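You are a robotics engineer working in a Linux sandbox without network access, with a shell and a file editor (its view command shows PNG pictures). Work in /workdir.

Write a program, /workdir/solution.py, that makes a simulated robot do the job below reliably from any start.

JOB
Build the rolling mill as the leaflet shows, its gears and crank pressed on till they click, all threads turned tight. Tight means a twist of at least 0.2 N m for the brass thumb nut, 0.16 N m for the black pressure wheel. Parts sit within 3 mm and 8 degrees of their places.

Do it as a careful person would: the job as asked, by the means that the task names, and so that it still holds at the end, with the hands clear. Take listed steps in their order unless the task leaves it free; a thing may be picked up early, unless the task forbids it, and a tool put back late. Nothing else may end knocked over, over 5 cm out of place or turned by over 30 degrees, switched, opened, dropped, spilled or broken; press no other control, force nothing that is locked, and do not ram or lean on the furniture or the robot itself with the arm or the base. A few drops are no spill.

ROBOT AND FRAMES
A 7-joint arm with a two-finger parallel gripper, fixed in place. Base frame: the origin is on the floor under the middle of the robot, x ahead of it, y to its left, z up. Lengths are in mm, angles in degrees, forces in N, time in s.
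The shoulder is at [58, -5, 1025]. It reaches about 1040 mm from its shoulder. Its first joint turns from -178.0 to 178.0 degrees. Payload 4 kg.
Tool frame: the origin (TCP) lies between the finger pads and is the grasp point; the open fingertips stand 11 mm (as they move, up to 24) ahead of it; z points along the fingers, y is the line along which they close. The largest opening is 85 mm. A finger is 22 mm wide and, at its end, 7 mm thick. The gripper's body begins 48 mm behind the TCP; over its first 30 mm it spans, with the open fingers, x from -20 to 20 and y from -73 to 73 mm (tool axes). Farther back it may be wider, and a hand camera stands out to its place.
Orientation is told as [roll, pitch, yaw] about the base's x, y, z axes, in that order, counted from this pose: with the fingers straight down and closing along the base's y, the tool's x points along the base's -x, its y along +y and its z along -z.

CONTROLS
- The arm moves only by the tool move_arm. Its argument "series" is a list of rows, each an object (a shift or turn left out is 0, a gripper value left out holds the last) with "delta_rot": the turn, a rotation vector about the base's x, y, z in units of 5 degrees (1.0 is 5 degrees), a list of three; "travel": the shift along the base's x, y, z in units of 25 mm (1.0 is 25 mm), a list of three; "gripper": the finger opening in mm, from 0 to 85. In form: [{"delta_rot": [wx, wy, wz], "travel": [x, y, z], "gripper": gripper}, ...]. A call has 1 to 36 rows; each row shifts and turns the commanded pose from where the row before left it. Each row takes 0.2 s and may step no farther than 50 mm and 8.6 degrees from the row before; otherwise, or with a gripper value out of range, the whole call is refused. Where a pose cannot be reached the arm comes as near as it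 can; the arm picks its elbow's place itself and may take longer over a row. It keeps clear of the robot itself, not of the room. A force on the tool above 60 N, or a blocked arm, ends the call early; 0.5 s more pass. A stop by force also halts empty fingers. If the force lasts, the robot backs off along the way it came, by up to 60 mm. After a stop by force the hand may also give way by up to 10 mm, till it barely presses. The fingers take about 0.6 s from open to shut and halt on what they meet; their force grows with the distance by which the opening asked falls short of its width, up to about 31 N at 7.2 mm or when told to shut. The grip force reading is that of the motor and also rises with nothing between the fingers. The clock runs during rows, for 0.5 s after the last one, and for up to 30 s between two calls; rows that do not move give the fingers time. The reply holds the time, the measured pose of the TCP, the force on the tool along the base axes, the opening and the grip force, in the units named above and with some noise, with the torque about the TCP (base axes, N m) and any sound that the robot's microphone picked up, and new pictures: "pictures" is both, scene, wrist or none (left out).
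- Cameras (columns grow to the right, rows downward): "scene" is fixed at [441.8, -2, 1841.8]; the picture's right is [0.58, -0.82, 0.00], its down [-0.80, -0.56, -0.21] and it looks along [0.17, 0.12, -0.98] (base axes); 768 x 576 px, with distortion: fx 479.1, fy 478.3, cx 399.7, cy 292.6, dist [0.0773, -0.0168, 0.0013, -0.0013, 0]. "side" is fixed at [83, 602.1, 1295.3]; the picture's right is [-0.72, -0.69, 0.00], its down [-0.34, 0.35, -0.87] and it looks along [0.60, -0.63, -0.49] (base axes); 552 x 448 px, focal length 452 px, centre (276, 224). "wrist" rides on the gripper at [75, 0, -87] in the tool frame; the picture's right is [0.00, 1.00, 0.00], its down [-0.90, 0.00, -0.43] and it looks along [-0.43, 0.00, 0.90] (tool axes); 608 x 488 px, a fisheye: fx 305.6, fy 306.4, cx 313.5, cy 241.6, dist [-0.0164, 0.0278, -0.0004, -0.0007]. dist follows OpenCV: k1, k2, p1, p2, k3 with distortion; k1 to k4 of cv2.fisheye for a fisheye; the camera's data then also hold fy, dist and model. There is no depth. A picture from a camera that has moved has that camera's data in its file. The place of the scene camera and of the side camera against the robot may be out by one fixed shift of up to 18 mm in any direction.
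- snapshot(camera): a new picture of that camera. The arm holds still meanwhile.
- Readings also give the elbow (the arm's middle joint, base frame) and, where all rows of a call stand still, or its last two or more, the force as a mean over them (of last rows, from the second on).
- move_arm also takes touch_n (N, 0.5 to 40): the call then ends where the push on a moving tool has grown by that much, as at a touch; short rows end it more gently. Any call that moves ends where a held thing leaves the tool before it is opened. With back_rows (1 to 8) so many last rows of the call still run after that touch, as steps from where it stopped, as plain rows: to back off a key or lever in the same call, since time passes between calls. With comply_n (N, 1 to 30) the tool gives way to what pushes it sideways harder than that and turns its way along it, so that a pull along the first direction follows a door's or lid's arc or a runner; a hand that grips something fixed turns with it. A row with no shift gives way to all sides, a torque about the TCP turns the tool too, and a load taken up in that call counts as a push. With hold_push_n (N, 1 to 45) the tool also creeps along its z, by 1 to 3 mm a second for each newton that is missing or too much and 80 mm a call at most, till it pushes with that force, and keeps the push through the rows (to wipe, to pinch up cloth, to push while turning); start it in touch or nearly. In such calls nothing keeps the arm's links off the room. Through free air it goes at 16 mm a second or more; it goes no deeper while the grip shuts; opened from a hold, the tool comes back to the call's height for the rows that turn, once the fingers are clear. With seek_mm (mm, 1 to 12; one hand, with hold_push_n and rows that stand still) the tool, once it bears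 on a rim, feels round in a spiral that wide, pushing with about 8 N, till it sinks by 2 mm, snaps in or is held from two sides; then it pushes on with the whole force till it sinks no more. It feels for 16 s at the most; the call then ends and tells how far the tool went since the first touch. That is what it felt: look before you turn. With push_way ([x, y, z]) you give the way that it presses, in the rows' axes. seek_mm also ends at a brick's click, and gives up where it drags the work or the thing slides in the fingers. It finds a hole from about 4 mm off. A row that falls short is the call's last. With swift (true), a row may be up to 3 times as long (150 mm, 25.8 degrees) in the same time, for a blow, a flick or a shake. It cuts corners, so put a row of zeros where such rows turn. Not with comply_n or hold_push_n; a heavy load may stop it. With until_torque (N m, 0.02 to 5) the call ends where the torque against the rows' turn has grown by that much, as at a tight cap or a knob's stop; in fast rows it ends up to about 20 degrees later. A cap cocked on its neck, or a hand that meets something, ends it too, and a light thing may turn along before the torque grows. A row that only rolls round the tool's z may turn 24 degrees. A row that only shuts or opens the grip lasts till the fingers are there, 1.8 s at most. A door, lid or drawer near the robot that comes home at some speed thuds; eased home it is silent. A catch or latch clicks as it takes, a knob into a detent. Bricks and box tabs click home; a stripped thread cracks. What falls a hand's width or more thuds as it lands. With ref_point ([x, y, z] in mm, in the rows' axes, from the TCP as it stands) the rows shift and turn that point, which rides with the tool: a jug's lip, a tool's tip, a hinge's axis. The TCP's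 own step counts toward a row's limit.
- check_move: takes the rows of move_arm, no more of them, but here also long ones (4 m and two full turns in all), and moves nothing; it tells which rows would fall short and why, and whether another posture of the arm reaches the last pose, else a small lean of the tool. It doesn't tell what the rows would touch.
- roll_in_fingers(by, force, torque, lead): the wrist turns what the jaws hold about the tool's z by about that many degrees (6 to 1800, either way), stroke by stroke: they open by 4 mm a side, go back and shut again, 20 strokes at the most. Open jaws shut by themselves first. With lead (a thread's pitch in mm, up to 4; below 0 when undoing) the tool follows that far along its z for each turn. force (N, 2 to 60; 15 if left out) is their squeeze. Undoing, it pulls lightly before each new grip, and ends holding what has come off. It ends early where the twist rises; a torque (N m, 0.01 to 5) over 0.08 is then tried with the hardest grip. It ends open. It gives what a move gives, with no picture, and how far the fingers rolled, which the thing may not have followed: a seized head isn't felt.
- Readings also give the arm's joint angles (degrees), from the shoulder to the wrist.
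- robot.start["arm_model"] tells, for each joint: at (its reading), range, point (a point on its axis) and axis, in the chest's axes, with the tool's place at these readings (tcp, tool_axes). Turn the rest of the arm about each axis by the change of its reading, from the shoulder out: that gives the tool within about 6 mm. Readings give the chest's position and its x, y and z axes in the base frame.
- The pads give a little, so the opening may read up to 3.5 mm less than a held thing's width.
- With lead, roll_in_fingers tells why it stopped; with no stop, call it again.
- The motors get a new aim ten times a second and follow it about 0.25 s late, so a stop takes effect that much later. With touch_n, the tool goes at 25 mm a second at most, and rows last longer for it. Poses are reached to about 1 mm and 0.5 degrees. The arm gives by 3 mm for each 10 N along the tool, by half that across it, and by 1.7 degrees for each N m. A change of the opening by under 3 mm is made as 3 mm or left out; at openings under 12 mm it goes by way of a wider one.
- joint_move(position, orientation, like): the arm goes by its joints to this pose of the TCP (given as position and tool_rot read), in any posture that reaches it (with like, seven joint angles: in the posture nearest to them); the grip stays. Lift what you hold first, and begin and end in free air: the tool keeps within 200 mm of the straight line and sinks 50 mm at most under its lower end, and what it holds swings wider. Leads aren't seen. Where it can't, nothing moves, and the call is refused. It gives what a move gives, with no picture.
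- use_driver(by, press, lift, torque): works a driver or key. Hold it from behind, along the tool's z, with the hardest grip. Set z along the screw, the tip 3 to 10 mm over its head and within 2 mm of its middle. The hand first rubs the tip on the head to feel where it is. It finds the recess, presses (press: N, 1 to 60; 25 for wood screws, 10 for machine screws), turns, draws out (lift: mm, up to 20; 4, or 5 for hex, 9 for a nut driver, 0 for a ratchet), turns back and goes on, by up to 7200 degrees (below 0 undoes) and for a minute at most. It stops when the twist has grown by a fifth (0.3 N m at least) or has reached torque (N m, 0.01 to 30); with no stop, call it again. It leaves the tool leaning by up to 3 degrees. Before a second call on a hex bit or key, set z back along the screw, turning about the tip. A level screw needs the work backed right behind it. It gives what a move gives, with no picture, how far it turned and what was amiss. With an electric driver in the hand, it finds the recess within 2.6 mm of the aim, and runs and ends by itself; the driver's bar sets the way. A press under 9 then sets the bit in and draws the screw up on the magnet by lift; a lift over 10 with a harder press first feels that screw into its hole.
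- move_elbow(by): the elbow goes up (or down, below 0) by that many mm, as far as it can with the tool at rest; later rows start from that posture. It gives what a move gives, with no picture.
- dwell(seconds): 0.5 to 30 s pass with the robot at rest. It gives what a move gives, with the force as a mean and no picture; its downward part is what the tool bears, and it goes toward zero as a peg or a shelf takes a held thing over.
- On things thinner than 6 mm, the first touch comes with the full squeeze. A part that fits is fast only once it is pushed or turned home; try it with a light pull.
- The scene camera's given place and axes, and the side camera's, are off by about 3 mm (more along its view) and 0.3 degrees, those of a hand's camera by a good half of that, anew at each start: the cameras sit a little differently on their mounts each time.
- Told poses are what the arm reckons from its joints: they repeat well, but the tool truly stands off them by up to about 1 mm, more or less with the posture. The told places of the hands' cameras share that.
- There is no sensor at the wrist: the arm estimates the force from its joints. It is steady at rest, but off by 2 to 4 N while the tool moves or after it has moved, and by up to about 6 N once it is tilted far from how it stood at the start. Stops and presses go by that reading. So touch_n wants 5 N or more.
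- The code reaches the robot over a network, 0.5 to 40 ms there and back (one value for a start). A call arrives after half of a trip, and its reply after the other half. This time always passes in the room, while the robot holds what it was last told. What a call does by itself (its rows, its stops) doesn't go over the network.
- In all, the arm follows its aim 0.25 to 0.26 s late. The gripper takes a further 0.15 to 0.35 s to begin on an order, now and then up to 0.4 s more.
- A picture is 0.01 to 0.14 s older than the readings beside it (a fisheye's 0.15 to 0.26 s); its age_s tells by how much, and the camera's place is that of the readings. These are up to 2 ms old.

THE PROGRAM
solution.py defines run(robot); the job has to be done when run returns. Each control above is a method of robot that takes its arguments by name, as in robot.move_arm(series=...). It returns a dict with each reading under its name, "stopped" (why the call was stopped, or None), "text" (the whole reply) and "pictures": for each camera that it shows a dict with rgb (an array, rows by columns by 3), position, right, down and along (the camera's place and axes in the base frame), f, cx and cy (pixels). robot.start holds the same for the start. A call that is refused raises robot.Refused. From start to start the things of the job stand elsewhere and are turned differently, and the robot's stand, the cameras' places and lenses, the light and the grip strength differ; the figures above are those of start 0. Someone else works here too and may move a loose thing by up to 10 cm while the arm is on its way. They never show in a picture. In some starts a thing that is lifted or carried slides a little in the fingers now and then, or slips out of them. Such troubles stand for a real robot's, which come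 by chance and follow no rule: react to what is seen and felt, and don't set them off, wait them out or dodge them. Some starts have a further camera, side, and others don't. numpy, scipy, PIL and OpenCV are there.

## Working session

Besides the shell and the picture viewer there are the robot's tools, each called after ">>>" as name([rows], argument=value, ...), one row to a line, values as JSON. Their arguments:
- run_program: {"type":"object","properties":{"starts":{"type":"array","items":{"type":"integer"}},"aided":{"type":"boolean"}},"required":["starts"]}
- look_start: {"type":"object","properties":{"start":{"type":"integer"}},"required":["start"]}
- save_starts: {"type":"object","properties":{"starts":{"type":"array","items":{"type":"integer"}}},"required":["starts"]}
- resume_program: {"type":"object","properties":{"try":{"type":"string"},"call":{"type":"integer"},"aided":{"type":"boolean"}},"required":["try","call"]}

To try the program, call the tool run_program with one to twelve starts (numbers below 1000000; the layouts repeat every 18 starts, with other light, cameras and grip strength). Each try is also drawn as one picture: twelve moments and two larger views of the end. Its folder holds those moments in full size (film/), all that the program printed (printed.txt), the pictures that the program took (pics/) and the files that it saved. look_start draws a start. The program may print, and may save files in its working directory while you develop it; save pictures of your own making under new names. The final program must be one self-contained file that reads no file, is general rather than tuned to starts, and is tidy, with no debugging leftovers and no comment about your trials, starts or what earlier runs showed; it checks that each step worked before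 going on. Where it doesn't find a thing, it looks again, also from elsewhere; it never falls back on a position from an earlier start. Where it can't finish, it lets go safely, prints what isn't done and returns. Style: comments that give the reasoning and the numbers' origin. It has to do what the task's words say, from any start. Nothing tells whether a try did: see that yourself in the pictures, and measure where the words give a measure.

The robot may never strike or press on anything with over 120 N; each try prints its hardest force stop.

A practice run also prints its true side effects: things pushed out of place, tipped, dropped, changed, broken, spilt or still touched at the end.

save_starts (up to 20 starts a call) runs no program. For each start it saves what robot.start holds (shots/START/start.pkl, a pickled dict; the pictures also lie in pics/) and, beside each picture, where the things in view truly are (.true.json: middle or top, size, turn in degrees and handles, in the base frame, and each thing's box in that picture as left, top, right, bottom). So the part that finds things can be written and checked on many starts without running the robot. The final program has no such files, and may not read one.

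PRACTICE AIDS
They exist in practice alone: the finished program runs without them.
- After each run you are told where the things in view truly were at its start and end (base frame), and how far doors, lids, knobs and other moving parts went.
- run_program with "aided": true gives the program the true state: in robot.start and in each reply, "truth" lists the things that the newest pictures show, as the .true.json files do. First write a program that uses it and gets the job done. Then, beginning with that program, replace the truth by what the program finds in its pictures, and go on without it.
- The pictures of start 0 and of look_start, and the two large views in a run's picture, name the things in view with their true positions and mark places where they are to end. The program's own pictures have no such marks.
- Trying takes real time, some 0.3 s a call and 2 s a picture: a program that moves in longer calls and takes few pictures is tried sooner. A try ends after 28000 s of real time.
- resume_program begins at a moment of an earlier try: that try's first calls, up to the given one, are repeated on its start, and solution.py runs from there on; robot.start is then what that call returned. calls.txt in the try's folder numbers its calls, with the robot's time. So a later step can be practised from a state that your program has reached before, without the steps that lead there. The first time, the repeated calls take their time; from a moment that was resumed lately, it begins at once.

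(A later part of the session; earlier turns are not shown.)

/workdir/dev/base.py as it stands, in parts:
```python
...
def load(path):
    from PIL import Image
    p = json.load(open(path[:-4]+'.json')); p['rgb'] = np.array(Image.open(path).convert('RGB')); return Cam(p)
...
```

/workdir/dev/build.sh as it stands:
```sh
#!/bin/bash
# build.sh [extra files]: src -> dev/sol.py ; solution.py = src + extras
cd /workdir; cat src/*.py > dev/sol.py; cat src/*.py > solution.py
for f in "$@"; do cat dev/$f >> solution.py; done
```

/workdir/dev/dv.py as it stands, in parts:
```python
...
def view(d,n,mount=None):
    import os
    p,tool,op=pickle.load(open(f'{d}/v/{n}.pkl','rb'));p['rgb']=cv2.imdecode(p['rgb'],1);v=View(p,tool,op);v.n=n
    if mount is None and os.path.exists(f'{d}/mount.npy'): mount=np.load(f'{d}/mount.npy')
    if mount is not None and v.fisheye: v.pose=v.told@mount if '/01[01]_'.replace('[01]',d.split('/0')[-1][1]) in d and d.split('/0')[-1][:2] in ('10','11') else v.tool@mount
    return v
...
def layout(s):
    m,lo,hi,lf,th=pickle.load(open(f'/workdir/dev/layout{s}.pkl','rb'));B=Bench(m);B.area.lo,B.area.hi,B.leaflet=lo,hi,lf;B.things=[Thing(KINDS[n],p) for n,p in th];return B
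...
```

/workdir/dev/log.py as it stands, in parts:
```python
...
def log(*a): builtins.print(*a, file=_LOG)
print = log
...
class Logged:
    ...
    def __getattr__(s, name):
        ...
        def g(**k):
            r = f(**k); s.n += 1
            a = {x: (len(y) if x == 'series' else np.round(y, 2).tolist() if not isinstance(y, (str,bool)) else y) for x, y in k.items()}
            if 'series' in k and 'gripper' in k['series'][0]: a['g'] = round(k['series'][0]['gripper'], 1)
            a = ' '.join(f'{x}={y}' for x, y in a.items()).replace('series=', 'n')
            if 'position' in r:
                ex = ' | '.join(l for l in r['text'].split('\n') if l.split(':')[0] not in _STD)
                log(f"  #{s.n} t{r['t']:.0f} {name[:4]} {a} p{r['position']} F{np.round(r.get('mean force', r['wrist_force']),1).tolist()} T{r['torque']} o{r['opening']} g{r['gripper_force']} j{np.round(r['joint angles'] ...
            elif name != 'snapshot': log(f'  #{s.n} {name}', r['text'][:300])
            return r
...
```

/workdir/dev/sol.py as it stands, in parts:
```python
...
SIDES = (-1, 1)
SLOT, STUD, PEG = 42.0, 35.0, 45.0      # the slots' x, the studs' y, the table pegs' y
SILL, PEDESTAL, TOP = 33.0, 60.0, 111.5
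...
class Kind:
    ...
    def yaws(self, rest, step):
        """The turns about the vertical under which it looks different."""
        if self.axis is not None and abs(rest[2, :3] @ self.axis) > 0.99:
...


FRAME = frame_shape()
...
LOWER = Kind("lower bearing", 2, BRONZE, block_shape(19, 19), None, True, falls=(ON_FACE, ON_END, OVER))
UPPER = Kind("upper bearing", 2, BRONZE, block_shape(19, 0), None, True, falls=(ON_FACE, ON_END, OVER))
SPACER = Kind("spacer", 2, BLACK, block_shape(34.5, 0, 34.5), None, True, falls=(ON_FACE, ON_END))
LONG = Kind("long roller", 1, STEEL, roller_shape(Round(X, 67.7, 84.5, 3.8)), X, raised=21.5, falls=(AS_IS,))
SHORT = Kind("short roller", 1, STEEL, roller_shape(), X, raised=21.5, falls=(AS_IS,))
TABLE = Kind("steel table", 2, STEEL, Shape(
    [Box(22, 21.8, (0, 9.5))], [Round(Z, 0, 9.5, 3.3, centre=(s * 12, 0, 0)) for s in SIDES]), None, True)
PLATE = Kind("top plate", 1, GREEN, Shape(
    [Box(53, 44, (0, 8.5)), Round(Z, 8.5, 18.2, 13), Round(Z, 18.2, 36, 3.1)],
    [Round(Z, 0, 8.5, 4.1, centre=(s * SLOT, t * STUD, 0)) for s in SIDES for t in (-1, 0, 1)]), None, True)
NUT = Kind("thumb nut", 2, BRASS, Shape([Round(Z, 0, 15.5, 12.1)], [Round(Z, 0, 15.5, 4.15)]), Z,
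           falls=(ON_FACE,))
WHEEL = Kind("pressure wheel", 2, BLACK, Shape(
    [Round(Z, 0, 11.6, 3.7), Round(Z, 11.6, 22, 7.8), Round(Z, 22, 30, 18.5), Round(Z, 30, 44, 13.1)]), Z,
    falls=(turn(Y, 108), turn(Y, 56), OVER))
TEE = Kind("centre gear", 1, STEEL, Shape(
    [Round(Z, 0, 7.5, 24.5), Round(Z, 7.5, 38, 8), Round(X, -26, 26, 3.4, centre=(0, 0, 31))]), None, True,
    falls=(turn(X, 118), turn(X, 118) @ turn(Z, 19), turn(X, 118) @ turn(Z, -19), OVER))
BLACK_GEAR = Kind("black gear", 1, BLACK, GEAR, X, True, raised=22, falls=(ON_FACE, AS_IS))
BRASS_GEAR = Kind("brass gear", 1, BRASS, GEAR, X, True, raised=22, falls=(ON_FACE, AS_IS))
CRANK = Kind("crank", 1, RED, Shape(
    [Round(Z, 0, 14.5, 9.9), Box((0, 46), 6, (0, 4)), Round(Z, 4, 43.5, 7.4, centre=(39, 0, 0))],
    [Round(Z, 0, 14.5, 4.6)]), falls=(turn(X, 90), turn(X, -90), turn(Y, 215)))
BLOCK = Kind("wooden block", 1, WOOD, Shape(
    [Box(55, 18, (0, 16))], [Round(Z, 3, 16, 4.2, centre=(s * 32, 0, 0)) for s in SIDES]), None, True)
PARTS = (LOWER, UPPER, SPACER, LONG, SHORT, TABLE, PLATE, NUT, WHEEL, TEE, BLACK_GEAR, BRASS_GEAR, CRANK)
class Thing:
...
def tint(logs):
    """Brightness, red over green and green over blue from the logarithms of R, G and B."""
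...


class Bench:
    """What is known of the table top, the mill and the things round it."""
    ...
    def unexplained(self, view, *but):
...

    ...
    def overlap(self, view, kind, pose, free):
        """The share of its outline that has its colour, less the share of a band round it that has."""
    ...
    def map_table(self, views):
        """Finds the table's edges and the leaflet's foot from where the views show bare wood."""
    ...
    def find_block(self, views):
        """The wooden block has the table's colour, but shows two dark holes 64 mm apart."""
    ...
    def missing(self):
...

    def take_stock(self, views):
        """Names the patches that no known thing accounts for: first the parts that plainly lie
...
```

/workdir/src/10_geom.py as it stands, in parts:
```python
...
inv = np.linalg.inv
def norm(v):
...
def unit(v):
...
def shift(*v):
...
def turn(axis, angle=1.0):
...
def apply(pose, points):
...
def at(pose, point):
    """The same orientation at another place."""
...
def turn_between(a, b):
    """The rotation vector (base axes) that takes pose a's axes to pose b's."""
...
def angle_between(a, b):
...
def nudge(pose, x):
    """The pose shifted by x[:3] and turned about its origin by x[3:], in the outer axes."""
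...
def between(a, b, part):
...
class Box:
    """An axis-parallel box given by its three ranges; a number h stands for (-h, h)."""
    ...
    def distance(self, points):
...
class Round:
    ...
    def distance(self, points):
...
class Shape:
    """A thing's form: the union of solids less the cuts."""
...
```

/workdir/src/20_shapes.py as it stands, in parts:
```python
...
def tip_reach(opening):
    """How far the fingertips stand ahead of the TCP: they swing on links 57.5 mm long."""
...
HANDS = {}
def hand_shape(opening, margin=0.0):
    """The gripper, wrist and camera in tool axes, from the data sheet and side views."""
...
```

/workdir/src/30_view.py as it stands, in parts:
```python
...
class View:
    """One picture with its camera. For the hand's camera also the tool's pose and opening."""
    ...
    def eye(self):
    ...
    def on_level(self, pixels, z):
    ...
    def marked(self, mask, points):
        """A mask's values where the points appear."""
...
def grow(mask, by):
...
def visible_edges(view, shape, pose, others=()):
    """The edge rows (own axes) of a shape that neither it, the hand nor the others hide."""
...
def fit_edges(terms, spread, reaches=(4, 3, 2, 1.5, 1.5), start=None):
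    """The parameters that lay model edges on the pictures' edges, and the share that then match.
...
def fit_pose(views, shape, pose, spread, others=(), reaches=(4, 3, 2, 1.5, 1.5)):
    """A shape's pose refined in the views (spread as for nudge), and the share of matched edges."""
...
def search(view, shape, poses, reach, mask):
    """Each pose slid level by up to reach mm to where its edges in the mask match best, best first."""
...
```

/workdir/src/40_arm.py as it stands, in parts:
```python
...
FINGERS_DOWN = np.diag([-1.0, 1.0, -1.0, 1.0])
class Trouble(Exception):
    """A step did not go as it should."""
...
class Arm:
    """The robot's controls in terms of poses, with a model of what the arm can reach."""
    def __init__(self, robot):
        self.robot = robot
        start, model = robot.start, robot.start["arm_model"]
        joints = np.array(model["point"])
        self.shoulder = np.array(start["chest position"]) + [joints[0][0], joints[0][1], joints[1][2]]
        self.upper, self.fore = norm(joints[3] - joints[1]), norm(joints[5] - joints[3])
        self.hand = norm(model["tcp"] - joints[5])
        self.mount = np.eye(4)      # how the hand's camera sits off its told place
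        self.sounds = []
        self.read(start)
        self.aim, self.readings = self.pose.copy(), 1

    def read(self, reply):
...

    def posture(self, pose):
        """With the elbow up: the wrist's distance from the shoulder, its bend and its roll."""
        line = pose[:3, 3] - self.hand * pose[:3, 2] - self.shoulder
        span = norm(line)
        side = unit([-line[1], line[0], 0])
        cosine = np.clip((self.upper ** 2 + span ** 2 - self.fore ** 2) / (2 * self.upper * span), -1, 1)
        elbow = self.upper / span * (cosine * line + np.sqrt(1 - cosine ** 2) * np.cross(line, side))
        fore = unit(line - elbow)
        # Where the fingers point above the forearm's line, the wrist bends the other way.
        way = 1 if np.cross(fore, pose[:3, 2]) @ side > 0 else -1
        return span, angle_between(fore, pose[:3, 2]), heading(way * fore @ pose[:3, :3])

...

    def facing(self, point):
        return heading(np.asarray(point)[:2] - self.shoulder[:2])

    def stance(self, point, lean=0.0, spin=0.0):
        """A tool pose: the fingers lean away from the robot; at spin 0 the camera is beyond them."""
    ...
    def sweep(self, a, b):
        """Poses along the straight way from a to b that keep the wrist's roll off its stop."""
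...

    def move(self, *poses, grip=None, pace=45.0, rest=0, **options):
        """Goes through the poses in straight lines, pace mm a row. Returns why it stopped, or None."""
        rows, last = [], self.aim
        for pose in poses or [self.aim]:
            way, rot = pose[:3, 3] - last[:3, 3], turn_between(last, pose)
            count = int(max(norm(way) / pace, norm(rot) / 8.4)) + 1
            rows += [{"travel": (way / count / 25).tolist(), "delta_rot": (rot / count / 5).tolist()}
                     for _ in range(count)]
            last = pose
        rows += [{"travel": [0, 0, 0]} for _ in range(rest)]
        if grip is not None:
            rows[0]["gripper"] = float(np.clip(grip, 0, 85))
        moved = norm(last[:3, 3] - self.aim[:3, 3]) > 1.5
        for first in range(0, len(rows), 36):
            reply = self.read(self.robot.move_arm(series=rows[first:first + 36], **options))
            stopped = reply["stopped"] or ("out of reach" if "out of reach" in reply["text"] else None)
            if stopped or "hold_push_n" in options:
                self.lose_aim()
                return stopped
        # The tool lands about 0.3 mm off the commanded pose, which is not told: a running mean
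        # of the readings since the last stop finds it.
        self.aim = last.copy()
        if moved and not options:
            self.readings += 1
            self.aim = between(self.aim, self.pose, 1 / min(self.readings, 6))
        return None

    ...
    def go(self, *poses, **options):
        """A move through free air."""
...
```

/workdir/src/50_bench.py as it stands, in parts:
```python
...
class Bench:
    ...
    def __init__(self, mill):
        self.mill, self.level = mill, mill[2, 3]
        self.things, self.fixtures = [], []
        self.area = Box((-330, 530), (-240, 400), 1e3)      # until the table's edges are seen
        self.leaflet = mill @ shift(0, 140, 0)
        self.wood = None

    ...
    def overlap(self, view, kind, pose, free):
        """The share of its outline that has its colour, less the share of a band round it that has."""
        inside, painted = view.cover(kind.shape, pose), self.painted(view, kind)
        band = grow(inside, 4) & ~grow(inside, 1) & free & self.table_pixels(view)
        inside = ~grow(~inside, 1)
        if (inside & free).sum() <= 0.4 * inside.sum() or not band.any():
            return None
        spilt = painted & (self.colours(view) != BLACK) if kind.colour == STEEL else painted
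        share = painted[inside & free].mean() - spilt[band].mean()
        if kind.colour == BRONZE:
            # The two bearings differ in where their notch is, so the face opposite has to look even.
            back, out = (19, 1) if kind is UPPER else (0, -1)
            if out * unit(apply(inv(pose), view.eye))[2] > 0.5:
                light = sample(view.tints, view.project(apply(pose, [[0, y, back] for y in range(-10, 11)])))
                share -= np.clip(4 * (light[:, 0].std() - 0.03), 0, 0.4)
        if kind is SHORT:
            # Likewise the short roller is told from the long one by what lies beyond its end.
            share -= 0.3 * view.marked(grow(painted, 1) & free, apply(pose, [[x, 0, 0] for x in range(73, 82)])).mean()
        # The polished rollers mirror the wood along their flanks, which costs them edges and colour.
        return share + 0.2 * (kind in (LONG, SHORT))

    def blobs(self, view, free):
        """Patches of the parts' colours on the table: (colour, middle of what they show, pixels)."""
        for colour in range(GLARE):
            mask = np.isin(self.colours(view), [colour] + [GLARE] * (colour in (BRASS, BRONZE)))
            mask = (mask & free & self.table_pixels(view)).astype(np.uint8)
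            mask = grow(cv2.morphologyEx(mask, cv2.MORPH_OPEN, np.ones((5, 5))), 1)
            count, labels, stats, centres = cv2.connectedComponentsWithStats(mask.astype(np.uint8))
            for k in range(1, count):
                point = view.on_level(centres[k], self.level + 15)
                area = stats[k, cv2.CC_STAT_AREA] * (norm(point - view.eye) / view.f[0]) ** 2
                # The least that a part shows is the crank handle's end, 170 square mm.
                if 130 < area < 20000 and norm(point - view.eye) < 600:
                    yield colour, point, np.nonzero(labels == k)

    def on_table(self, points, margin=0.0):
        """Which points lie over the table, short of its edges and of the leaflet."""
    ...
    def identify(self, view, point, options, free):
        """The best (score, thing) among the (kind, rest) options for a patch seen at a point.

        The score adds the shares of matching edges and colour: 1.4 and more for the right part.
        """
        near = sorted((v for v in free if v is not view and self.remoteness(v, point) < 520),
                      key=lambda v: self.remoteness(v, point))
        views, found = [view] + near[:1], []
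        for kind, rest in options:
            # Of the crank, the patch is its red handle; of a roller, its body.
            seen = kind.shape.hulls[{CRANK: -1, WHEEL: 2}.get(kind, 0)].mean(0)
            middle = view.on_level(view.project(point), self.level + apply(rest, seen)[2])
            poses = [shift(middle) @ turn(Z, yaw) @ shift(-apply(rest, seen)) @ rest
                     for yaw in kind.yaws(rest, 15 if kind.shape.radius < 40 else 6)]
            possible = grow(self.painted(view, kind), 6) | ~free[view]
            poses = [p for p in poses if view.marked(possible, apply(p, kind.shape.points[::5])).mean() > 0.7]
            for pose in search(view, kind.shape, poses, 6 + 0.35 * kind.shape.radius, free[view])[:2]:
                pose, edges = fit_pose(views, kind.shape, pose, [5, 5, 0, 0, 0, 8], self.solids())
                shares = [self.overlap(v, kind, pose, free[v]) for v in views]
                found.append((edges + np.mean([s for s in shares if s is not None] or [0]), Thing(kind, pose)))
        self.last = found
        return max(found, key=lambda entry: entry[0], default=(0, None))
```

```bash
cd /workdir; python - <<'E'
p='src/50_bench.py';s=open(p).read()
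a=s.index('        if kind is SHORT');b=s.index('    def blobs')
s=s[:a]+'''        if kind in (LONG, SHORT):
            # Likewise the rollers and their ends are told apart by what lies beyond the ends. Their
            # polished flanks mirror the wood, which costs them edges and colour: that is made up for.
            beyond = [[x, 0, 0] for d in range(5, 12) for x in (kind.shape.lo[0] - d, kind.shape.hi[0] + d)]
            share += 0.2 - 0.8 * view.marked(grow(spilt, 1) & free & view.table, apply(pose, beyond)).mean()
        return share

'''+s[b:]
s=s.replace('''            for pose in search(view, kind.shape, poses, 6 + 0.35 * kind.shape.radius, free[view])[:2]:
''','''            poses = search(view, kind.shape, poses, 6 + 0.35 * kind.shape.radius, free[view])[:2]
            for pose in poses + [p @ turn(Z, 180) for p in poses if kind in (LONG, SHORT)]:
''')
s=s.replace("self.things, self.fixtures = [], []","self.things, self.stands = [], []")
open(p,'w').write(s)

p='src/40_arm.py';s=open(p).read()
a=s.index('    def posture');b=s.index('    def facing')
s=s[:a]+'''    def posture(self, poses):
        """With the elbow up: the wrist's distance from the shoulder, its bend and its roll."""
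        x, y, z, place = np.moveaxis(poses[..., :3, :], -1, 0)
        line = place - self.hand * z - self.shoulder
        span, side = norm(line), unit(np.cross(Z, line))
        cosine = np.clip((self.upper ** 2 + span ** 2 - self.fore ** 2) / (2 * self.upper * span), -1, 1)[..., None]
        fore = unit(line - self.upper * unit(cosine * line + np.sqrt(1 - cosine ** 2) * np.cross(line, side)))
        # Where the fingers point above the forearm's line, the wrist bends the other way.
        way = np.sign((np.cross(fore, z) * side).sum(-1))
        bend = way * np.degrees(np.arccos(np.clip((fore * z).sum(-1), -1, 1)))
        return span, bend, np.degrees(np.arctan2((fore * y).sum(-1), (fore * x).sum(-1)))

    def strain(self, poses):
        """0 for a comfortable pose, rising toward the joints' ends, infinite beyond them.

        Past 130 degrees of roll the arm swings its elbow out sideways, and a wrist that is
        nearly straight has to spin fast, so both are avoided.
        """
        span, bend, roll = self.posture(poses)
        slack = self.upper + self.fore - span
        strain = sum(np.maximum(0, excess) for excess in (
            (25 - slack) / 10, (bend - 100) / 10, (abs(roll) - 115) / 8, (330 - span) / 30))
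        return np.where((slack < 4) | (span < 270) | (bend < 12) | (bend > 113) | (abs(roll) > 140), np.inf, strain)

'''+s[b:]
open(p,'w').write(s)
E
cat > src/60_plan.py <<'E'


# ---------------------------------------------------------------- planning grips

def rims(height, width, lowest=None, yaws=range(0, 180, 15), x=0.0):
    return [(shift(x, 0, height) @ turn(Z, yaw), width, lowest) for yaw in yaws]


# Where a kind can be gripped: (a pose in its axes whose y is the closing line, the width there,
# the least height in that pose's axes for the pads). The blocks keep their lower ends free for
# the slot; the steel tables are also taken off centre, since the columns flank their inner half.
HANDLES = {
    LOWER: rims(12, 14.8, -2.5, [90]) + rims(9.5, 14.8, None, [90]) + rims(9.5, 28.3, None, [0]),
    SPACER: rims(26, 14.8, -7, [90]) + rims(17.25, 14.8, None, [90]) + rims(17.25, 28.3, None, [0]),
    LONG: rims(0, 33.8, -8, [0]),
    TABLE: rims(5, 43.6, None, [0]) + [(shift(0, y, 5) @ turn(Z, 90), 44, None) for y in (0, 12, 17, 21)],
    PLATE: rims(13.5, 26, -3.5),
    NUT: rims(9, 24.2, -5.5, [0]) + rims(7.75, 24.2, None, [0]),
    WHEEL: rims(38, 26.2, -5.5, [0]) + rims(26, 37, None, [0]),
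    TEE: rims(22, 16, -12.5, (-15, 0, 15)) + rims(4, 49) + rims(31, 52, -15, [90]),
    BRASS_GEAR: [(turn(Y, 90), 35, -6.5)],
    CRANK: rims(8, 19.8) + rims(28, 14.8, -12, range(0, 180, 30), x=39),
}
HANDLES.update({UPPER: HANDLES[LOWER], SHORT: HANDLES[LONG], BLACK_GEAR: HANDLES[BRASS_GEAR]})
STEEPEST = 60       # leaning further, the hand's body would touch the table
FLOOR_GAP = 1.6     # the table's height is known to about 1 mm


class Grip:
    """The tool's pose in a part's axes, the part's width there, and how poor a hold that is."""

    def __init__(self, pose, width, cost):
        self.pose, self.width, self.cost = pose, width, cost


@functools.cache
def grips(kind):
    """All ways to hold a kind. For each handle and lean, the pads are set where they cover the
    most of it while they clear the table under it, or under it in two rests for turning it over."""
    flips = kind.twins + ([] if kind.axis is None else [turn(kind.axis, 180)])
    offsets = np.array([[x, 0, z] for x in np.arange(-9.0, 10) for z in np.arange(-12, 6, 0.5)])
    found = []
    for handle, width, lowest in HANDLES[kind]:
        face = np.array([[x, width / 2 - 0.25, z] for x in range(-20, 21) for z in range(-20, 21)])
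        face = face[kind.shape.distance(apply(handle, face)) < 0] * [1, 0, 1]
        corners = np.array(list(itertools.product((-11, 11), (-width / 2 - 12, width / 2 + 12), [0])))
        for lean in range(-180, 180, 5):
            leaning = handle @ turn(Y, lean)
            floors = [(rest @ flip @ leaning)[2] for rest in kind.rests for flip in flips]
            floors = [floor for floor in floors if angle_between(floor[:3], Z) < STEEPEST + 1]
            if not floors:
                continue
            points = apply(turn(Y, -lean), face) - offsets[:, None]
            covered = (abs(points[..., 0]) < 10.1) & (points[..., 2] > 0.4)
            weights = (covered / np.maximum(covered.sum(1, keepdims=True), 1))[..., None]
            # How well the pads resist turning grows with the spread of their contact; 4 mm is ample.
            spread = np.sqrt(abs((weights * points ** 2).sum(1) - (weights * points).sum(1) ** 2).sum(1))
            cost = np.maximum(0, 4 - spread) * 0.6 + abs(offsets - [0, 0, -8]) @ [0.1, 0, 0.02]
            tips = offsets[:, None] + corners
            if lowest is not None:
                cost[apply(turn(Y, lean), tips)[..., 2].min(1) < lowest] = np.inf
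            cost[spread < 1.1] = np.inf
            clear = [(tips @ floor[:3] + floor[3]).min(1) >= FLOOR_GAP for floor in floors]
            choices = [np.where(a & b, cost, np.inf) for a in clear for b in clear]
            for best in {np.argmin(choice) for choice in choices if choice.min() < np.inf}:
                for flip in (0, 180):
                    pose = leaning @ shift(offsets[best] + tip_reach(width) * Z) @ turn(Z, flip) @ FINGERS_DOWN
                    if gap(hand_shape(width + 3), pose, kind.shape, np.eye(4)) > 0.7:
                        found.append(Grip(pose, width, cost[best]))
    return found


def gap(a, pose_a, b, pose_b, enough=30.0):
    """About the least distance between two shapes, or enough if it is more."""
    least = enough
    for one, other, change in ((a, b, inv(pose_b) @ pose_a), (b, a, inv(pose_a) @ pose_b)):
        points = apply(change, one.points)
        points = points[((points > other.lo - enough) & (points < other.hi + enough)).all(1)]
        if len(points):
            least = min(least, other.distance(points).min())
    return least


class Planner:
    """Chooses how to take a part to its goal: at once, or by way of free places on the table
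    where it is beyond upright reach, hemmed in, or lying the wrong way for its last grip."""

    # The A3 leaflet leans back by 28 degrees on a prop of its own width.
    LEAFLET = Shape([Box(215, (-8, 150), (0, 300))], step=25)

    def __init__(self, arm, bench):
        self.arm, self.bench = arm, bench

    def room(self, shape, pose, *but, enough=6.0):
        """How near a shape comes to the things, the leaflet and the wall at the table's right."""
        bench = self.bench
        solids = bench.solids(*but) + bench.stands + [(self.LEAFLET, bench.leaflet @ turn(X, -28))]
        back = inv(pose)
        gaps = [gap(shape, pose, other, place, enough) for other, place in solids
                if shape.distance(apply(back @ place, other.middle)) < other.radius + enough]
        return min(gaps + [enough, bench.area.hi[0] - 6 - apply(inv(bench.mill) @ pose, shape.points)[:, 0].max()])

    def opening(self, tool, width, thing, plays):
        """The widest of the openings that leave so much play and still fit in, and its room."""
        rooms = [self.room(hand_shape(width + plays[0]), tool, thing)]
        while rooms[-1] < 3 and len(rooms) < len(plays):
            rooms.append(self.room(hand_shape(width + plays[len(rooms)]), tool, thing))
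        return width + plays[len(rooms) - 1], rooms[-1]

    def spots(self, thing):
        """The places with the most room round them, in bands of distance from the shoulder."""
        bench, area = self.bench, self.bench.area
        points = apply(bench.mill, [[x, y, 0] for x in np.arange(area.lo[0], area.hi[0] - 70, 12)
                                    for y in np.arange(area.lo[1], 200, 12)])
        points = points[bench.on_table(points, thing.shape.radius + 35)]
        room = np.full(len(points), 70.0)
        for shape, pose in bench.solids(thing) + bench.stands:
            flat = norm((points[:, None] - apply(pose, shape.points[::7]))[..., :2]).min(1)
            room = np.minimum(room, flat - (30 if shape is FRAME else 0) - thing.shape.radius)
        merit = room - 0.03 * norm(points - thing.middle)
        bands = (norm((points - self.arm.shoulder)[:, :2]) // 70).astype(int)
        best = [np.argmax(np.where(bands == band, merit, -np.inf)) for band in range(5, 12) if band in bands]
        return [(points[k], (70 - merit[k]) / 40) for k in best if room[k] > 8]

    def route(self, thing, goals, fitting, shunned=()):
        """The first leg of the cheapest way to a goal: (cost, grip, the part's pose, where to,
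        whether that is the goal). fitting(grip) tells what a grip costs as the last one."""
        kind, ways = thing.kind, grips(thing.kind)
        spins = [np.eye(4)] if kind.axis is None else [turn(kind.axis, a) for a in range(0, 360, 15)]
        twins = np.array([twin @ spin for twin in kind.twins for spin in spins])
        holds = np.array([grip.pose for grip in ways])
        lows = np.array([hand_shape(grip.width).corners for grip in ways])
        places, costs, checked = [], [], set()

        def add(pose, extra):
            tools = (pose @ twins)[:, None] @ holds
            lean = np.degrees(np.arccos(np.clip(-tools[..., 2, 2], -1, 1)))
            cost = np.full(lean.shape, np.inf)
            t, g = np.nonzero(lean < STEEPEST + 1)
            height = (lows[g] @ tools[t, g, 2, :3, None]).min((1, 2)) + tools[t, g, 2, 3] - self.bench.level
            cost[t, g] = np.where(height < FLOOR_GAP - 0.5, np.inf, self.arm.strain(tools[t, g]) + lean[t, g] / 40
                                  + abs(self.arm.posture(tools[t, g])[2]) / 300)
            places.append(pose)
            costs.append(cost + extra)

        def cheapest(legs):
            """The best chain of (place, grip) pairs from place 0 to a goal in so many legs."""
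            while True:
                table = np.array([cost.min(0) for cost in costs])
                left = [np.where([0 < k <= len(goals) for k in range(len(places))], 0, np.inf)]
                for _ in range(legs):
                    left.append((table + (table + left[-1][:, None]).min(0) + own).min(1))
                    left[-1][1:1 + len(goals)] = np.inf
                if left[-1][0] == np.inf:
                    return np.inf, None
                chain, place = [], 0
                for after in left[-2::-1]:
                    total = table[place] + own + table + after[:, None]
                    total[0] = np.inf
                    to, g = np.unravel_index(total.argmin(), total.shape)
                    chain, place = chain + [(p, costs[p][:, g].argmin(), g) for p in (place, to)], to
                # Collisions take long to check, so only the best chain's grips are checked.
                if checked.issuperset(chain):
                    return left[-1][0] + 4 * legs, chain
                for p, t, g in set(chain) - checked:
                    checked.add((p, t, g))
                    plays = LEAVING if 0 < p <= len(goals) else TAKING
                    room = self.opening(places[p] @ twins[t] @ holds[g], ways[g].width, thing, plays)[1]
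                    costs[p][t, g] += np.inf if room < 0.8 else 0.5 * max(0, 4 - room)

        own = np.array([grip.cost + 2 * shunned.count(grip) for grip in ways])
        add(thing.pose, 0)
        for goal in goals:
            add(goal, np.array([fitting(grip) for grip in ways]))
        best = cheapest(1)
        if best[0] > 10:
            rests = [rest for rest in kind.rests if not rest[2, 3] or rest is not kind.rests[0]]
            for rest in rests if abs(thing.pose[2, 2]) < 0.99 or thing.pose[2, 2] < 0 else [r for r in rests if r[2, 2] > 0.99]:
                for (spot, cost), yaw in itertools.product(self.spots(thing), kind.yaws(rest, 20)):
                    add(shift(spot) @ turn(Z, yaw) @ shift(apply(rest, kind.shape.middle) * [-1, -1, 0]) @ rest, cost / 2)
            for legs in (2, 3, 4):
                if legs == 2 or best[0] == np.inf:
                    best = min(best, cheapest(legs), key=lambda entry: entry[0])
        if best[1] is None:
            return None
        (_, first, g), (to, last, _) = best[1][:2]
        self.chain = [(places[p] @ twins[t] @ holds[g], ways[g]) for p, t, g in best[1]]; self.n = len(checked)
        return best[0], ways[g], thing.pose @ twins[first], places[to] @ twins[last], to <= len(goals)


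TAKING, LEAVING = (16, 9), (6,)     # by how much the fingers open beyond a part's width
E
cat > src/65_steps.py <<'E'


# ---------------------------------------------------------------- the leaflet's steps

LOWER_AXIS, UPPER_AXIS, PLATE_TOP = SILL + 19, SILL + 19 + 34.5, TOP + 8.5
STEPS = (
    [(LOWER, shift(s * SLOT, 0, SILL)) for s in SIDES]
    + [(LONG, shift(0, 0, LOWER_AXIS))]
    + [(SPACER, shift(s * SLOT, 0, LOWER_AXIS)) for s in SIDES]
    + [(SHORT, shift(0, 0, UPPER_AXIS))]
    + [(UPPER, shift(s * SLOT, 0, UPPER_AXIS)) for s in SIDES]
    + [(TABLE, shift(0, s * PEG, PEDESTAL)) for s in SIDES]
    + [(PLATE, shift(0, 0, TOP))]
    + [(NUT, shift(s * SLOT, s * STUD, PLATE_TOP)) for s in SIDES]
    + [(WHEEL, shift(s * SLOT, 0, PLATE_TOP - 11.6)) for s in SIDES]
    + [(TEE, shift(0, 0, TOP + 18.2)),
       (BRASS_GEAR, shift(61.2, 0, LOWER_AXIS)), (BLACK_GEAR, shift(61.2, 0, UPPER_AXIS)),
       (CRANK, shift(68.5, 0, LOWER_AXIS) @ turn(Y, 90))])


def release_pose(kind, seat):
    """Where a part is let go. The slots are too narrow for the fingers, so a block is put in as
    far as it stands out of them and slides down the rest."""
    depth = {LOWER: 7.5, UPPER: 7.5, SPACER: 17}.get(kind)
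    return seat if depth is None else at(seat, [seat[0, 3], 0, TOP - depth])


def fitting(kind, grip):
    """What a grip costs as the one that puts a part in; threads are turned about the tool's z."""
    if kind in (NUT, WHEEL):
        return 0 if grip.pose[2, 2] < -0.999 and abs(grip.pose[0, 3]) < 0.1 and grip.width < 30 else np.inf
    return 0
E
python - <<'E'
p='/workdir/src/20_shapes.py';s=open(p).read()
s=s.replace('''step=5)
''','''step=5)
        HANDS[key].corners = np.array([corner for box in boxes
                                       for corner in itertools.product(*zip(box.lo, box.hi))])
''')
open(p,'w').write(s)
E
cd dev; ./build.sh; cat >> dv.py <<'E'
class FakeRobot:
    def __init__(s,n=0): s.start=pickle.load(open(f'/workdir/shots/{n}/start.pkl','rb'))
E
cat > tp.py <<'E'
from dv import *
import sys,time
t0=time.time();print([len(grips(k)) for k in PARTS],time.time()-t0)
for s in eval(sys.argv[1]):
    B=layout(s);A=Arm(FakeRobot(s));P=Planner(A,B);out=[]
    for t in B.things:
        if t.kind is SHORT and t.pose[:3,0]@B.mill[:3,0]<0: t.pose=t.pose@turn(Z,180)
    for kind,seat in STEPS:
        t0=time.time();R=[]
        for t in B.things:
            if t.kind is kind and t.loose:
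                r=P.route(t,[B.mill@release_pose(kind,seat)],lambda g:fitting(kind,g),[]);R.append((r[0] if r else 99,t,P.chain if r else [],P.n))
        c,t,ch,n=min(R,key=lambda r:r[0]);t.pose=B.mill@seat;t.loose=False
        if c>6.5 or time.time()-t0>3: out.append(f'{kind.name[:5]} {c:.1f}'+str([int(round(angle_between(-Z,p[:3,2]))) for p,g in ch]).replace(' ','')+(f'{time.time()-t0:.0f}s' if time.time()-t0>3 else ''))
    print(s,' '.join(out),flush=True)
E
export OMP_NUM_THREADS=1; (timeout 550 python tp.py "range(0,18,2)" > /tmp/a0 & timeout 550 python tp.py "range(1,18,2)" > /tmp/a1; wait); sort -n /tmp/a0 /tmp/a1
```

```text
0 steel 11.5[30,30,5,5] thumb 9.6[10,10,0,0] press 10.7[25,25,0,0] centr 15.9[55,55,20,20] brass 6.9[21,15] black 6.9[21,15] crank 13.8[0,0,55,45]
[556, 540, 418, 100, 100, 250, 600, 320, 234, 2388, 196, 196, 810] 27.45707392692566
[556, 540, 418, 100, 100, 250, 600, 320, 234, 2388, 196, 196, 810] 27.733486652374268
1 upper 10.6[20,20,0,0] thumb 7.0[0,0] brass 6.8[15,15] black 6.8[15,15] crank 11.6[0,0,50,40]
2 centr 11.3[50,50] brass 6.8[15,15] black 6.8[15,15] crank 12.3[15,15,50,40]
3 upper 8.3[25,25] steel 12.3[40,40,5,5] press 12.6[45,45,0,0] brass 6.8[15,15] black 6.9[21,15] crank 13.0[30,30,60,30]
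4 lower 7.1[25,25] steel 8.0[20,20] brass 6.8[15,15] black 6.8[15,15] crank 9.8[45,45]
5 space 6.7[35,35] steel 11.3[25,25,0,0] top p 10.4[40,40] press 4.4[0,0]7s press 99.0[]7s brass 6.9[15,21] black 7.2[20,25] crank 13.9[15,15,50,57]
6 thumb 8.9[5,5,0,0] press 10.7[25,25,0,0] press 11.2[30,30,0,0] brass 6.8[15,15] black 6.8[15,15] crank 9.3[50,40]
7 thumb 8.9[5,5,0,0] brass 7.0[15,15]3s black 7.0[15,15] crank 11.2[0,0,45,45]
8 upper 7.0[25,25] steel 12.0[35,35,5,5] thumb 8.9[5,5,0,0] press 10.3[20,20,0,0] brass 6.8[15,15] black 6.8[15,15] crank 11.9[0,0,50,40]
9 space 11.4[30,30,0,0] upper 6.9[25,25] steel 8.5[15,15] press 11.4[35,35,0,0] press 99.0[] centr 14.8[55,55,15,15] brass 6.8[15,15] black 6.8[15,15] crank 13.4[0,0,45,60]
10 press 11.2[25,25,0,0] centr 7.1[50,50] brass 6.9[15,15] black 6.9[15,15] crank 9.6[35,56]
11 steel 12.2[30,30,0,0] press 12.1[45,45,0,0] centr 13.6[55,55,15,15] brass 6.9[15,15] black 6.9[15,15] crank 13.4[0,0,45,52]
12 space 11.0[25,25,0,0] upper 7.1[25,25] steel 8.9[0,0,5,5] press 9.8[10,10,0,0] press 10.7[25,25,0,0] brass 7.0[15,15] black 6.9[15,15] crank 9.0[40,56]
13 steel 9.7[0,0,10,10] press 10.5[25,25,0,0] brass 6.8[15,15] black 6.8[15,15] crank 6.8[50,40]
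14 brass 6.8[15,15] black 6.8[15,15] crank 6.7[50,40]
15 long  99.0[] thumb 9.3[10,10,0,0] press 10.3[20,20,0,0] brass 6.9[15,15] black 6.9[15,15] crank 11.2[0,0,45,45]
16 steel 8.4[0,0] press 12.3[28,24,56,0] brass 6.9[15,15] black 6.9[15,15] crank 7.5[55,35]
17 steel 11.2[15,15,0,0] top p 6.6[20,20] thumb 9.3[10,10,0,0] press 14.0[55,55,0,0] brass 7.0[21,21] black 7.5[36,25] crank 13.8[10,10,45,60]
```

```bash
cd /workdir; python - <<'E'
p='src/40_arm.py';s=open(p).read()
s=s.replace('''        self.mount = np.eye(4)      # how the hand's camera sits off its told place
        self.sounds = []
        self.read(start)
''','''        self.sounds = []
        self.read(start)
        self.mount = inv(self.pose) @ View(start["pictures"]["wrist"]).told     # the camera in tool axes
''')
a=s.index('    def move');
s=s[:a]+'''    def move(self, *poses, grip=None, pace=45.0, rest=0, picture=False, **options):
        """Goes through the poses in straight lines, pace mm a row. Returns why it stopped, or None."""
        rows, last = [], self.aim
        for pose in poses or [self.aim]:
            way, rot = pose[:3, 3] - last[:3, 3], turn_between(last, pose)
            count = int(max(norm(way) / pace, norm(rot) / 8.4)) + 1
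            rows += [{"travel": (way / count / 25).tolist(), "delta_rot": (rot / count / 5).tolist()}
                     for _ in range(count)]
            last = pose
        rows += [{"travel": [0, 0, 0]} for _ in range(rest)]
        if grip is not None:
            rows[0]["gripper"] = float(np.clip(grip, 0, 85))
        moved = norm(last[:3, 3] - self.aim[:3, 3]) > 1.5
        while rows:
            series, rows = rows[:36], rows[36:]
            shown = {"pictures": "wrist"} if picture and not rows else {}
            reply = self.read(self.robot.move_arm(series=series, **shown, **options))
            stopped = reply["stopped"] or ("out of reach" if "out of reach" in reply["text"] else None)
            if stopped or "hold_push_n" in options:
                self.lose_aim()
                return stopped
        # The tool lands about 0.3 mm off the commanded pose, which is not told: a running mean
        # of the readings since the last stop finds it.
        self.aim = last.copy()
        if moved and rest and not options:
            self.readings += 1
            self.aim = between(self.aim, self.pose, 1 / min(self.readings, 6))
        return None

    def lose_aim(self):
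        self.aim, self.readings = self.pose.copy(), 0

    def go(self, *poses, **options):
        """A move through free air."""
        stopped = self.move(*poses, **options)
        if stopped:
            raise Trouble(f"a move ended early: {stopped}")

    def look(self, *poses, **options):
        """Moves, comes to rest and takes a picture with the hand's camera."""
        self.go(*poses, rest=3, picture=True, **options)
        view = View(self.reply["pictures"]["wrist"], self.pose, self.opening)
        view.pose = self.pose @ self.mount
        return view

    def within_reach(self, pose):
        """The pose with the fingers leaned outward as far as it takes to reach it."""
        axis = unit(np.cross(pose[:3, 3] - self.shoulder, Z))
        for lean in range(60):
            leaning = nudge(pose, np.r_[0, 0, 0, lean * axis])
            if self.posture(leaning)[0] < self.upper + self.fore - 4:
                break
        return leaning

    def unwind(self, point):
        """Takes up the posture that the model assumes, elbow up and wrist mid-range, at a point."""
        raised = at(self.aim, [*self.aim[:2, 3], point[2]])
        roll = 0.8 * self.reply["joint angles"][6]
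        self.go(*[raised @ turn(Z, roll * part) for part in np.linspace(0, 1, 5)])
        pose = self.stance(point)
        self.go(*self.sweep(self.aim, pose))
        if abs(self.reply["joint angles"][2]) > 25:
            angles = Rotation.from_matrix((pose @ FINGERS_DOWN)[:3, :3]).as_euler("xyz", degrees=True)
            self.read(self.robot.joint_move(position=pose[:3, 3].tolist(), orientation=angles.tolist(),
                                            like=[float(self.facing(point)), 15, 0, 85, 0, 80, 0]))
            self.lose_aim()
'''
open(p,'w').write(s)
E
cat > src/70_builder.py <<'E'


# ---------------------------------------------------------------- the work

LEVEL_FIT = [4, 4, 0, 0, 0, 6]      # a thing on the table can only shift and turn in its plane
WIDE = (7, 5, 4, 3, 2, 1.5, 1.5)    # search widths in pixels for a pose that may be 3 mm out


class Builder:
    def __init__(self, robot):
        self.robot, self.arm = robot, Arm(robot)
        self.bench = self.planner = None
        self.held = self.grip = self.in_hand = None

    # ---- looking

    def spot_mill(self, picture):
        """The frame's rough pose in the scene camera's picture, and how well it matches."""
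        view = View(picture)
        _, red, yellow = tint(2 * np.log(view.image)).transpose(2, 0, 1)
        green = cv2.morphologyEx(((red < -0.18) & (yellow > 0.03)).astype(np.uint8), cv2.MORPH_CLOSE, np.ones((3, 3)))
        _, _, stats, centres = cv2.connectedComponentsWithStats(green)
        found = []
        for k in np.argsort(-stats[1:, cv2.CC_STAT_AREA])[:3] + 1:
            # The search begins at a usual table's height, 750 mm, and the fit corrects it.
            foot = view.on_level(centres[k], 800) - 50 * Z
            poses = search(view, FRAME, [shift(foot) @ turn(Z, yaw) for yaw in range(0, 180, 10)], 70, view.open_pixels)
            found += [fit_pose([view], FRAME, pose, [10, 10, 10, 0, 0, 5]) for pose in poses[:4]]
        pose, score = max(found, key=lambda entry: entry[1], default=(np.eye(4), 0))
        # The frame looks the same from both sides; its front is the side that the robot stands on.
        return pose @ turn(Z, 180 * (apply(inv(pose), self.arm.shoulder)[1] > 0)), score

    def get_bearings(self):
        """Finds the frame, and from views all round it how the camera sits on the hand."""
        arm = self.arm
        mill, score = self.spot_mill(self.robot.start["pictures"]["scene"])
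        toward = unit((arm.shoulder - mill[:3, 3]) * [1, 1, 0])
        arm.unwind(mill[:3, 3] + 110 * toward + 340 * Z)
        views = [arm.look(arm.stance(mill[:3, 3] + 60 * toward + 300 * Z))]
        poses = search(views[0], FRAME, [shift(0, 0, z) @ mill for z in range(-40, 41, 10)], 30, views[0].open_pixels)
        mill, score = max((fit_pose(views, FRAME, pose, [10, 10, 10, 0, 0, 3], reaches=WIDE) for pose in poses[:3]),
                          key=lambda entry: entry[1])
        for spin in (100, 0, -100):
            pose = arm.stance(mill[:3, 3] + 190 * Z, 0, spin) @ shift(-20, 0, 0)
            views.append(arm.look(*arm.sweep(arm.aim, pose)))
        self.bench = Bench(mill)
        self.planner = Planner(arm, self.bench)
        views += [self.look_at(apply(mill, [x, y, 0]), 340) for x, y in
                  ((-210, 70), (-210, -110), (0, -130), (190, -110), (370, -110), (370, 120), (190, 100), (0, 100))]
        mount = arm.mount
        terms = [(view, visible_edges(view, FRAME, mill),
                  lambda x, tool=view.tool: inv(tool @ nudge(mount, x[6:])) @ nudge(mill, x[:6])) for view in views]
        x, score = fit_edges(terms, [10, 10, 10, 0, 0, 3, 3, 3, 3, 0.3, 0.3, 0.3], WIDE)
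        print('mount', x, score)
        arm.mount = nudge(mount, x[6:])
        self.bench = self.planner.bench = bench = Bench(nudge(mill, x[:6]))
        for view in views:
            view.pose = view.tool @ arm.mount
        bench.map_table(views)
        bench.take_stock(views)
        bench.find_block(views)
        print('mill', bench.mill[:3, 3], 'missing', [k.name for k in bench.missing()])

    def look_at(self, point, distance):
        """A picture of a point from as steeply above it as the arm can reach."""
        arm = self.arm
        for lean in range(5, 75, 5):
            pose = arm.stance(point, lean) @ shift(-arm.mount[:3, 3] - distance * unit([-0.1, 0, 1]))
            pose[2, 3] = max(pose[2, 3], self.bench.level + 215)
            if arm.strain(pose) < 1.5:
                break
        return arm.look(*self.way_to(arm.within_reach(pose)), grip=None if self.held else 85)

    # ---- moving

    def clearance(self, pose, enough):
        shapes = [(hand_shape(self.arm.opening), pose)]
        if self.held:
            shapes.append((self.held.shape, pose @ self.in_hand))
        else:
            shapes.append((hand_shape(85), pose))
        return min(min(self.planner.room(shape, place, self.held, enough=enough),
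                       apply(place, shape.points)[:, 2].min() - self.bench.level) for shape, place in shapes)

    def way_to(self, pose):
        """Poses up, across and down to a pose, no higher than it takes to clear everything."""
        arm = self.arm
        ends = arm.aim, pose
        needed = min([15] + [self.clearance(end, 15) for end in ends]) - 0.5
        for height in self.bench.level + np.arange(40, 300, 20):
            up, over = (at(end, [*end[:2, 3], max(height, end[2, 3])]) for end in ends)
            way = [arm.within_reach(step) for step in [up] + arm.sweep(up, over)]
            if all(self.clearance(between(a, b, part), 15) >= needed
                   for a, b in zip(way, way[1:]) for part in (0.5, 1)):
                break
        print('  way h', round(height - self.bench.level), 'need', round(needed, 1))
        return way + [pose]

    # ---- taking and putting down

    def pick(self, thing, grip, pose):
        """Takes the thing, whose pose is given in the turn that suits the grip."""
        arm, bench = self.arm, self.bench
        tool = pose @ grip.pose
        opening, _ = self.planner.opening(tool, grip.width, thing, TAKING)
        # Seen from straight above, its place does not depend on the table's exact height.
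        above = shift(0, 0, 60) @ tool
        aside = (thing.middle - apply(above, arm.mount[:3, 3])) * [1, 1, 0]
        stands = [arm.within_reach(shift(part * aside + rise * Z) @ above) for part in (1, 0.5, 0) for rise in (0, 30)]
        stand = max(stands, key=lambda p: round(self.clearance(p, 10)))
        view = arm.look(*self.way_to(stand), grip=opening)
        seen, score = fit_pose([view], thing.shape, pose, LEVEL_FIT, bench.solids(thing), WIDE)
        print('seen', seen[:3, 3] - pose[:3, 3], turn_between(pose, seen)[2:], round(score, 2), bench.overlap(view, thing.kind, seen, bench.unexplained(view, thing)))
        thing.pose, tool = seen, seen @ grip.pose
        top = apply(seen, thing.shape.points)[:, 2].max()
        near = shift(0, 0, top + 6 - apply(tool, hand_shape(opening).corners)[:, 2].min()) @ tool
        arm.go(arm.within_reach(shift(0, 0, 60) @ tool), near, rest=2)
        arm.go(tool, rest=1, touch_n=8)
        self.in_hand = inv(arm.pose) @ seen
        arm.go(grip=0, rest=1)
        print('grip', arm.opening - grip.width)
        self.held, self.grip = thing, grip

    def check_hand(self, view):
        """Brings the held part's pose in the hand up to date from a picture."""
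        before = self.in_hand
        terms = [(view, visible_edges(view, self.held.shape, view.tool @ before, self.bench.solids(self.held)),
                  lambda x: inv(self.arm.mount) @ nudge(before, x))]
        x, score = fit_edges(terms, [2, 2, 2, 0.5, 2, 0.5], WIDE)
        ray = unit(apply(before, self.held.shape.middle) - self.arm.mount[:3, 3])
        d = apply(nudge(before, x), self.held.shape.middle) - apply(before, self.held.shape.middle)
        print('hand', x, 'ray %.2f perp %.2f y %.2f' % (d @ ray, d @ np.cross(Y, ray), d[1]), round(score, 2))
        return x, d, ray

    def aim_at(self, target, back):
        """Brings the part to just before its place in the mill (mill axes), sights the two
        together, and returns the tool's pose that puts it there."""
        arm, bench = self.arm, self.bench
        hover = bench.mill @ shift(back) @ target @ inv(self.in_hand)
        view = arm.look(*self.way_to(arm.within_reach(shift(0, 0, 25) @ hover)), hover)
        mill, score = fit_pose([view], FRAME, bench.mill, [1, 1, 1, 0, 0, 0.3],
                               bench.solids(self.held) + [(self.held.shape, view.tool @ self.in_hand)], WIDE)
        print('frame', (inv(bench.mill) @ mill)[:3, 3], turn_between(bench.mill, mill)[2:], round(score, 2))
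        x, d, ray = self.check_hand(view)
        perp = np.cross(Y, ray)
        gain = np.array([0.3, 0, 0.8]) ** 2 * perp
        self.in_hand = shift(d[1] * Y + gain * (d @ perp) / (gain @ perp + 0.15 ** 2)) @ self.in_hand
        self.seen_mill = mill
        return mill @ target @ inv(self.in_hand)
E
cat > dev/ck.py <<'E'

# ======== dev checkpoints ========
def save_ck(b, name):
    B = b.bench; n = b.robot.n + b.robot.n0
    pickle.dump(dict(mount=b.arm.mount, mill=B.mill, lo=B.area.lo, hi=B.area.hi, leaflet=B.leaflet, wood=B.wood, stands=[(s.lo, s.hi, p) for s, p in B.stands],
        things=[(t.kind.name, t.pose, t.loose) for t in B.things], held=B.things.index(b.held) if b.held else None, in_hand=b.in_hand,
        grip=b.grip and (b.grip.pose, b.grip.width), seen_mill=getattr(b, 'seen_mill', None), aim=b.arm.aim), open(f'ck{n}.pkl', 'wb'))
    np.save('mount.npy', b.arm.mount); log(f'== ck {n} {name} real {time.time()-b.robot.t0:.0f}s')
def load_ck(b, d, n):
    import glob
    c = pickle.load(open(glob.glob(f'/workdir/runs/{d:03d}_*/ck{n}.pkl')[0] if isinstance(d, int) else f'/workdir/runs/{d}/ck{n}.pkl', 'rb')); K = {k.name: k for k in PARTS + (BLOCK,)}
    b.arm.mount = c['mount']; B = b.bench = Bench(c['mill']); b.planner = Planner(b.arm, B); b.robot.n0 = n
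    B.area.lo, B.area.hi, B.leaflet, B.wood = c['lo'], c['hi'], c['leaflet'], c['wood']
    B.stands = [(Shape([Box(*zip(lo, hi))], step=4), p) for lo, hi, p in c['stands']]
    for name, pose, loose in c['things']:
        B.things.append(Thing(K[name], pose)); B.things[-1].loose = loose
    b.held = None if c['held'] is None else B.things[c['held']]; b.in_hand = c['in_hand']; b.seen_mill = c['seen_mill']
    b.grip = c['grip'] and Grip(*c['grip'], 0); np.save('mount.npy', b.arm.mount); b.arm.aim = c['aim']
Logged.n0 = 0
E
cat > dev/m.py <<'E'

def fetch(b, kind, seat):
    R = [(b.planner.route(t, [b.bench.mill @ release_pose(kind, seat)], lambda g: fitting(kind, g), []), t) for t in b.bench.things if t.kind is kind and t.loose]
    (c, g, pose, to, final), t = min([r for r in R if r[0]], key=lambda r: r[0][0]); log(kind.name, c, final, g.width, g.pose[:3, 3], g.pose[:3, 2])
    b.pick(t, g, pose); b.arm.go(b.arm.within_reach(shift(0, 0, 30) @ b.arm.aim), pace=15)
    return inv(b.bench.mill) @ to
def where(b, target): 
    p = inv(b.seen_mill) @ b.arm.pose @ b.in_hand; log('   off', p[:3, 3] - target[:3, 3], turn_between(target, p))
def leave(b, seat, up=40 * Z):
    b.arm.go(grip=b.grip.width + 6, rest=2); b.held.pose = b.bench.mill @ seat; b.held.loose = False; b.held = None
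    return b.arm.look(shift(b.bench.mill[:3, :3] @ up) @ b.arm.aim, pace=15)
E
cat > dev/e6.py <<'E'
def run(robot):
    robot=Logged(robot); b=Builder(robot); a=b.arm
    b.get_bearings()
    for i,(kind,seat) in enumerate(STEPS[:11]):
        save_ck(b,f'{i} {kind.name}')
        target=fetch(b,kind,seat)
        back={LOWER:12,UPPER:12,SPACER:21.5,LONG:TOP-LOWER_AXIS+11,SHORT:TOP-UPPER_AXIS+11,TABLE:15,PLATE:29}[kind]*Z
        tool=b.aim_at(target,back)
        a.go(shift(back-2*Z)@tool,rest=2); where(b,target); save_ck(b,'hover')
        r=a.move(tool,touch_n=7,rest=2,picture=True); where(b,target); View(a.reply['pictures']['wrist'],a.pose,a.opening)
        if a.place[2]-tool[2,3]>3:
            a.move(rest=4,hold_push_n=8,seek_mm=3); where(b,target)
            a.move(at(a.aim,[*a.aim[:2,3],tool[2,3]]),touch_n=7,rest=2); where(b,target)
            if a.place[2]-tool[2,3]>3: return
        leave(b,seat)
    save_ck(b,'end')
E
cd dev; python - <<'E'
s=open('log.py').read()
s=s.replace('''#{s.n} t''','''#{s.n+s.n0} t''').replace(".replace('series=', 'n')",".replace('series=', 'n').replace('pictures=wrist','pic')")
open('log.py','w').write(s)
E
./build.sh log.py ck.py m.py e6.py
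```

```text
(no output)
```

>>> run_program(starts=[14], aided=true)

```text
start 14: the program crashed; ended at 266 s after 112 calls; force stops 0; side effects: none; picture: runs/012_start14/film.png
truly, at the start (base frame, mm): 
truly, at the end (base frame, mm): bronze bearing middle [577.0, 173.0, 784.0], turned -45.0 degrees; black spacer block middle [517.0, 233.0, 811.0], turned -44.0 degrees; bronze bearing middle [577.0, 174.0, 839.0], turned -45.0 degrees; steel feed table middle [801.0, 63.0, 745.0], turned 40.0 degrees; bronze bearing middle [517.0, 233.0, 784.0], turned -45.0 degrees; black spacer block middle [577.0, 174.0, 811.0], turned 135.0 degrees; bronze bearing middle [517.0, 233.0, 839.0], turned -44.0 degrees; steel feed table middle [515.0, 172.0, 806.0], turned -45.0 degrees; long steel roll middle [558.0, 191.0, 794.0], turned 45.0 degrees; short steel roll middle [551.0, 199.0, 829.0], turned -134.0 degrees; green mill bridge middle [715.0, 143.0, 758.0], turned -49.0 degrees; silver handle wheel middle [687.0, -120.0, 759.0], turned 68.0 degrees; brass thumb nut middle [287.0, 280.0, 748.0], turned 89.0 degrees; brass thumb nut middle [527.0, 359.0, 748.0], turned 31.0 degrees; black pressure wheel middle [551.0, 82.0, 762.0], turned -161.0 degrees; black pressure wheel middle [562.0, -37.0, 762.0], turned -88.0 degrees
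Traceback (most recent call last):
  File "solution.py", line 1331, in run
    target=fetch(b,kind,seat)
  File "solution.py", line 1319, in fetch
    b.pick(t, g, pose); b.arm.go(b.arm.within_reach(shift(0, 0, 30) @ b.arm.aim), pace=15)
                        ~~~~~~~~^^^^^^^^^^^^^^^^^^^^^^^^^^^^^^^^^^^^^^^^^^^^^^^^^^^^^^^^^^
  File "solution.py", line 656, in go
    raise Trouble(f"a move ended early: {stopped}")
<run_path>.Trouble: a move ended early: stopped in row 3: the held thing left the tool; the commanded pose is now the measured one
```

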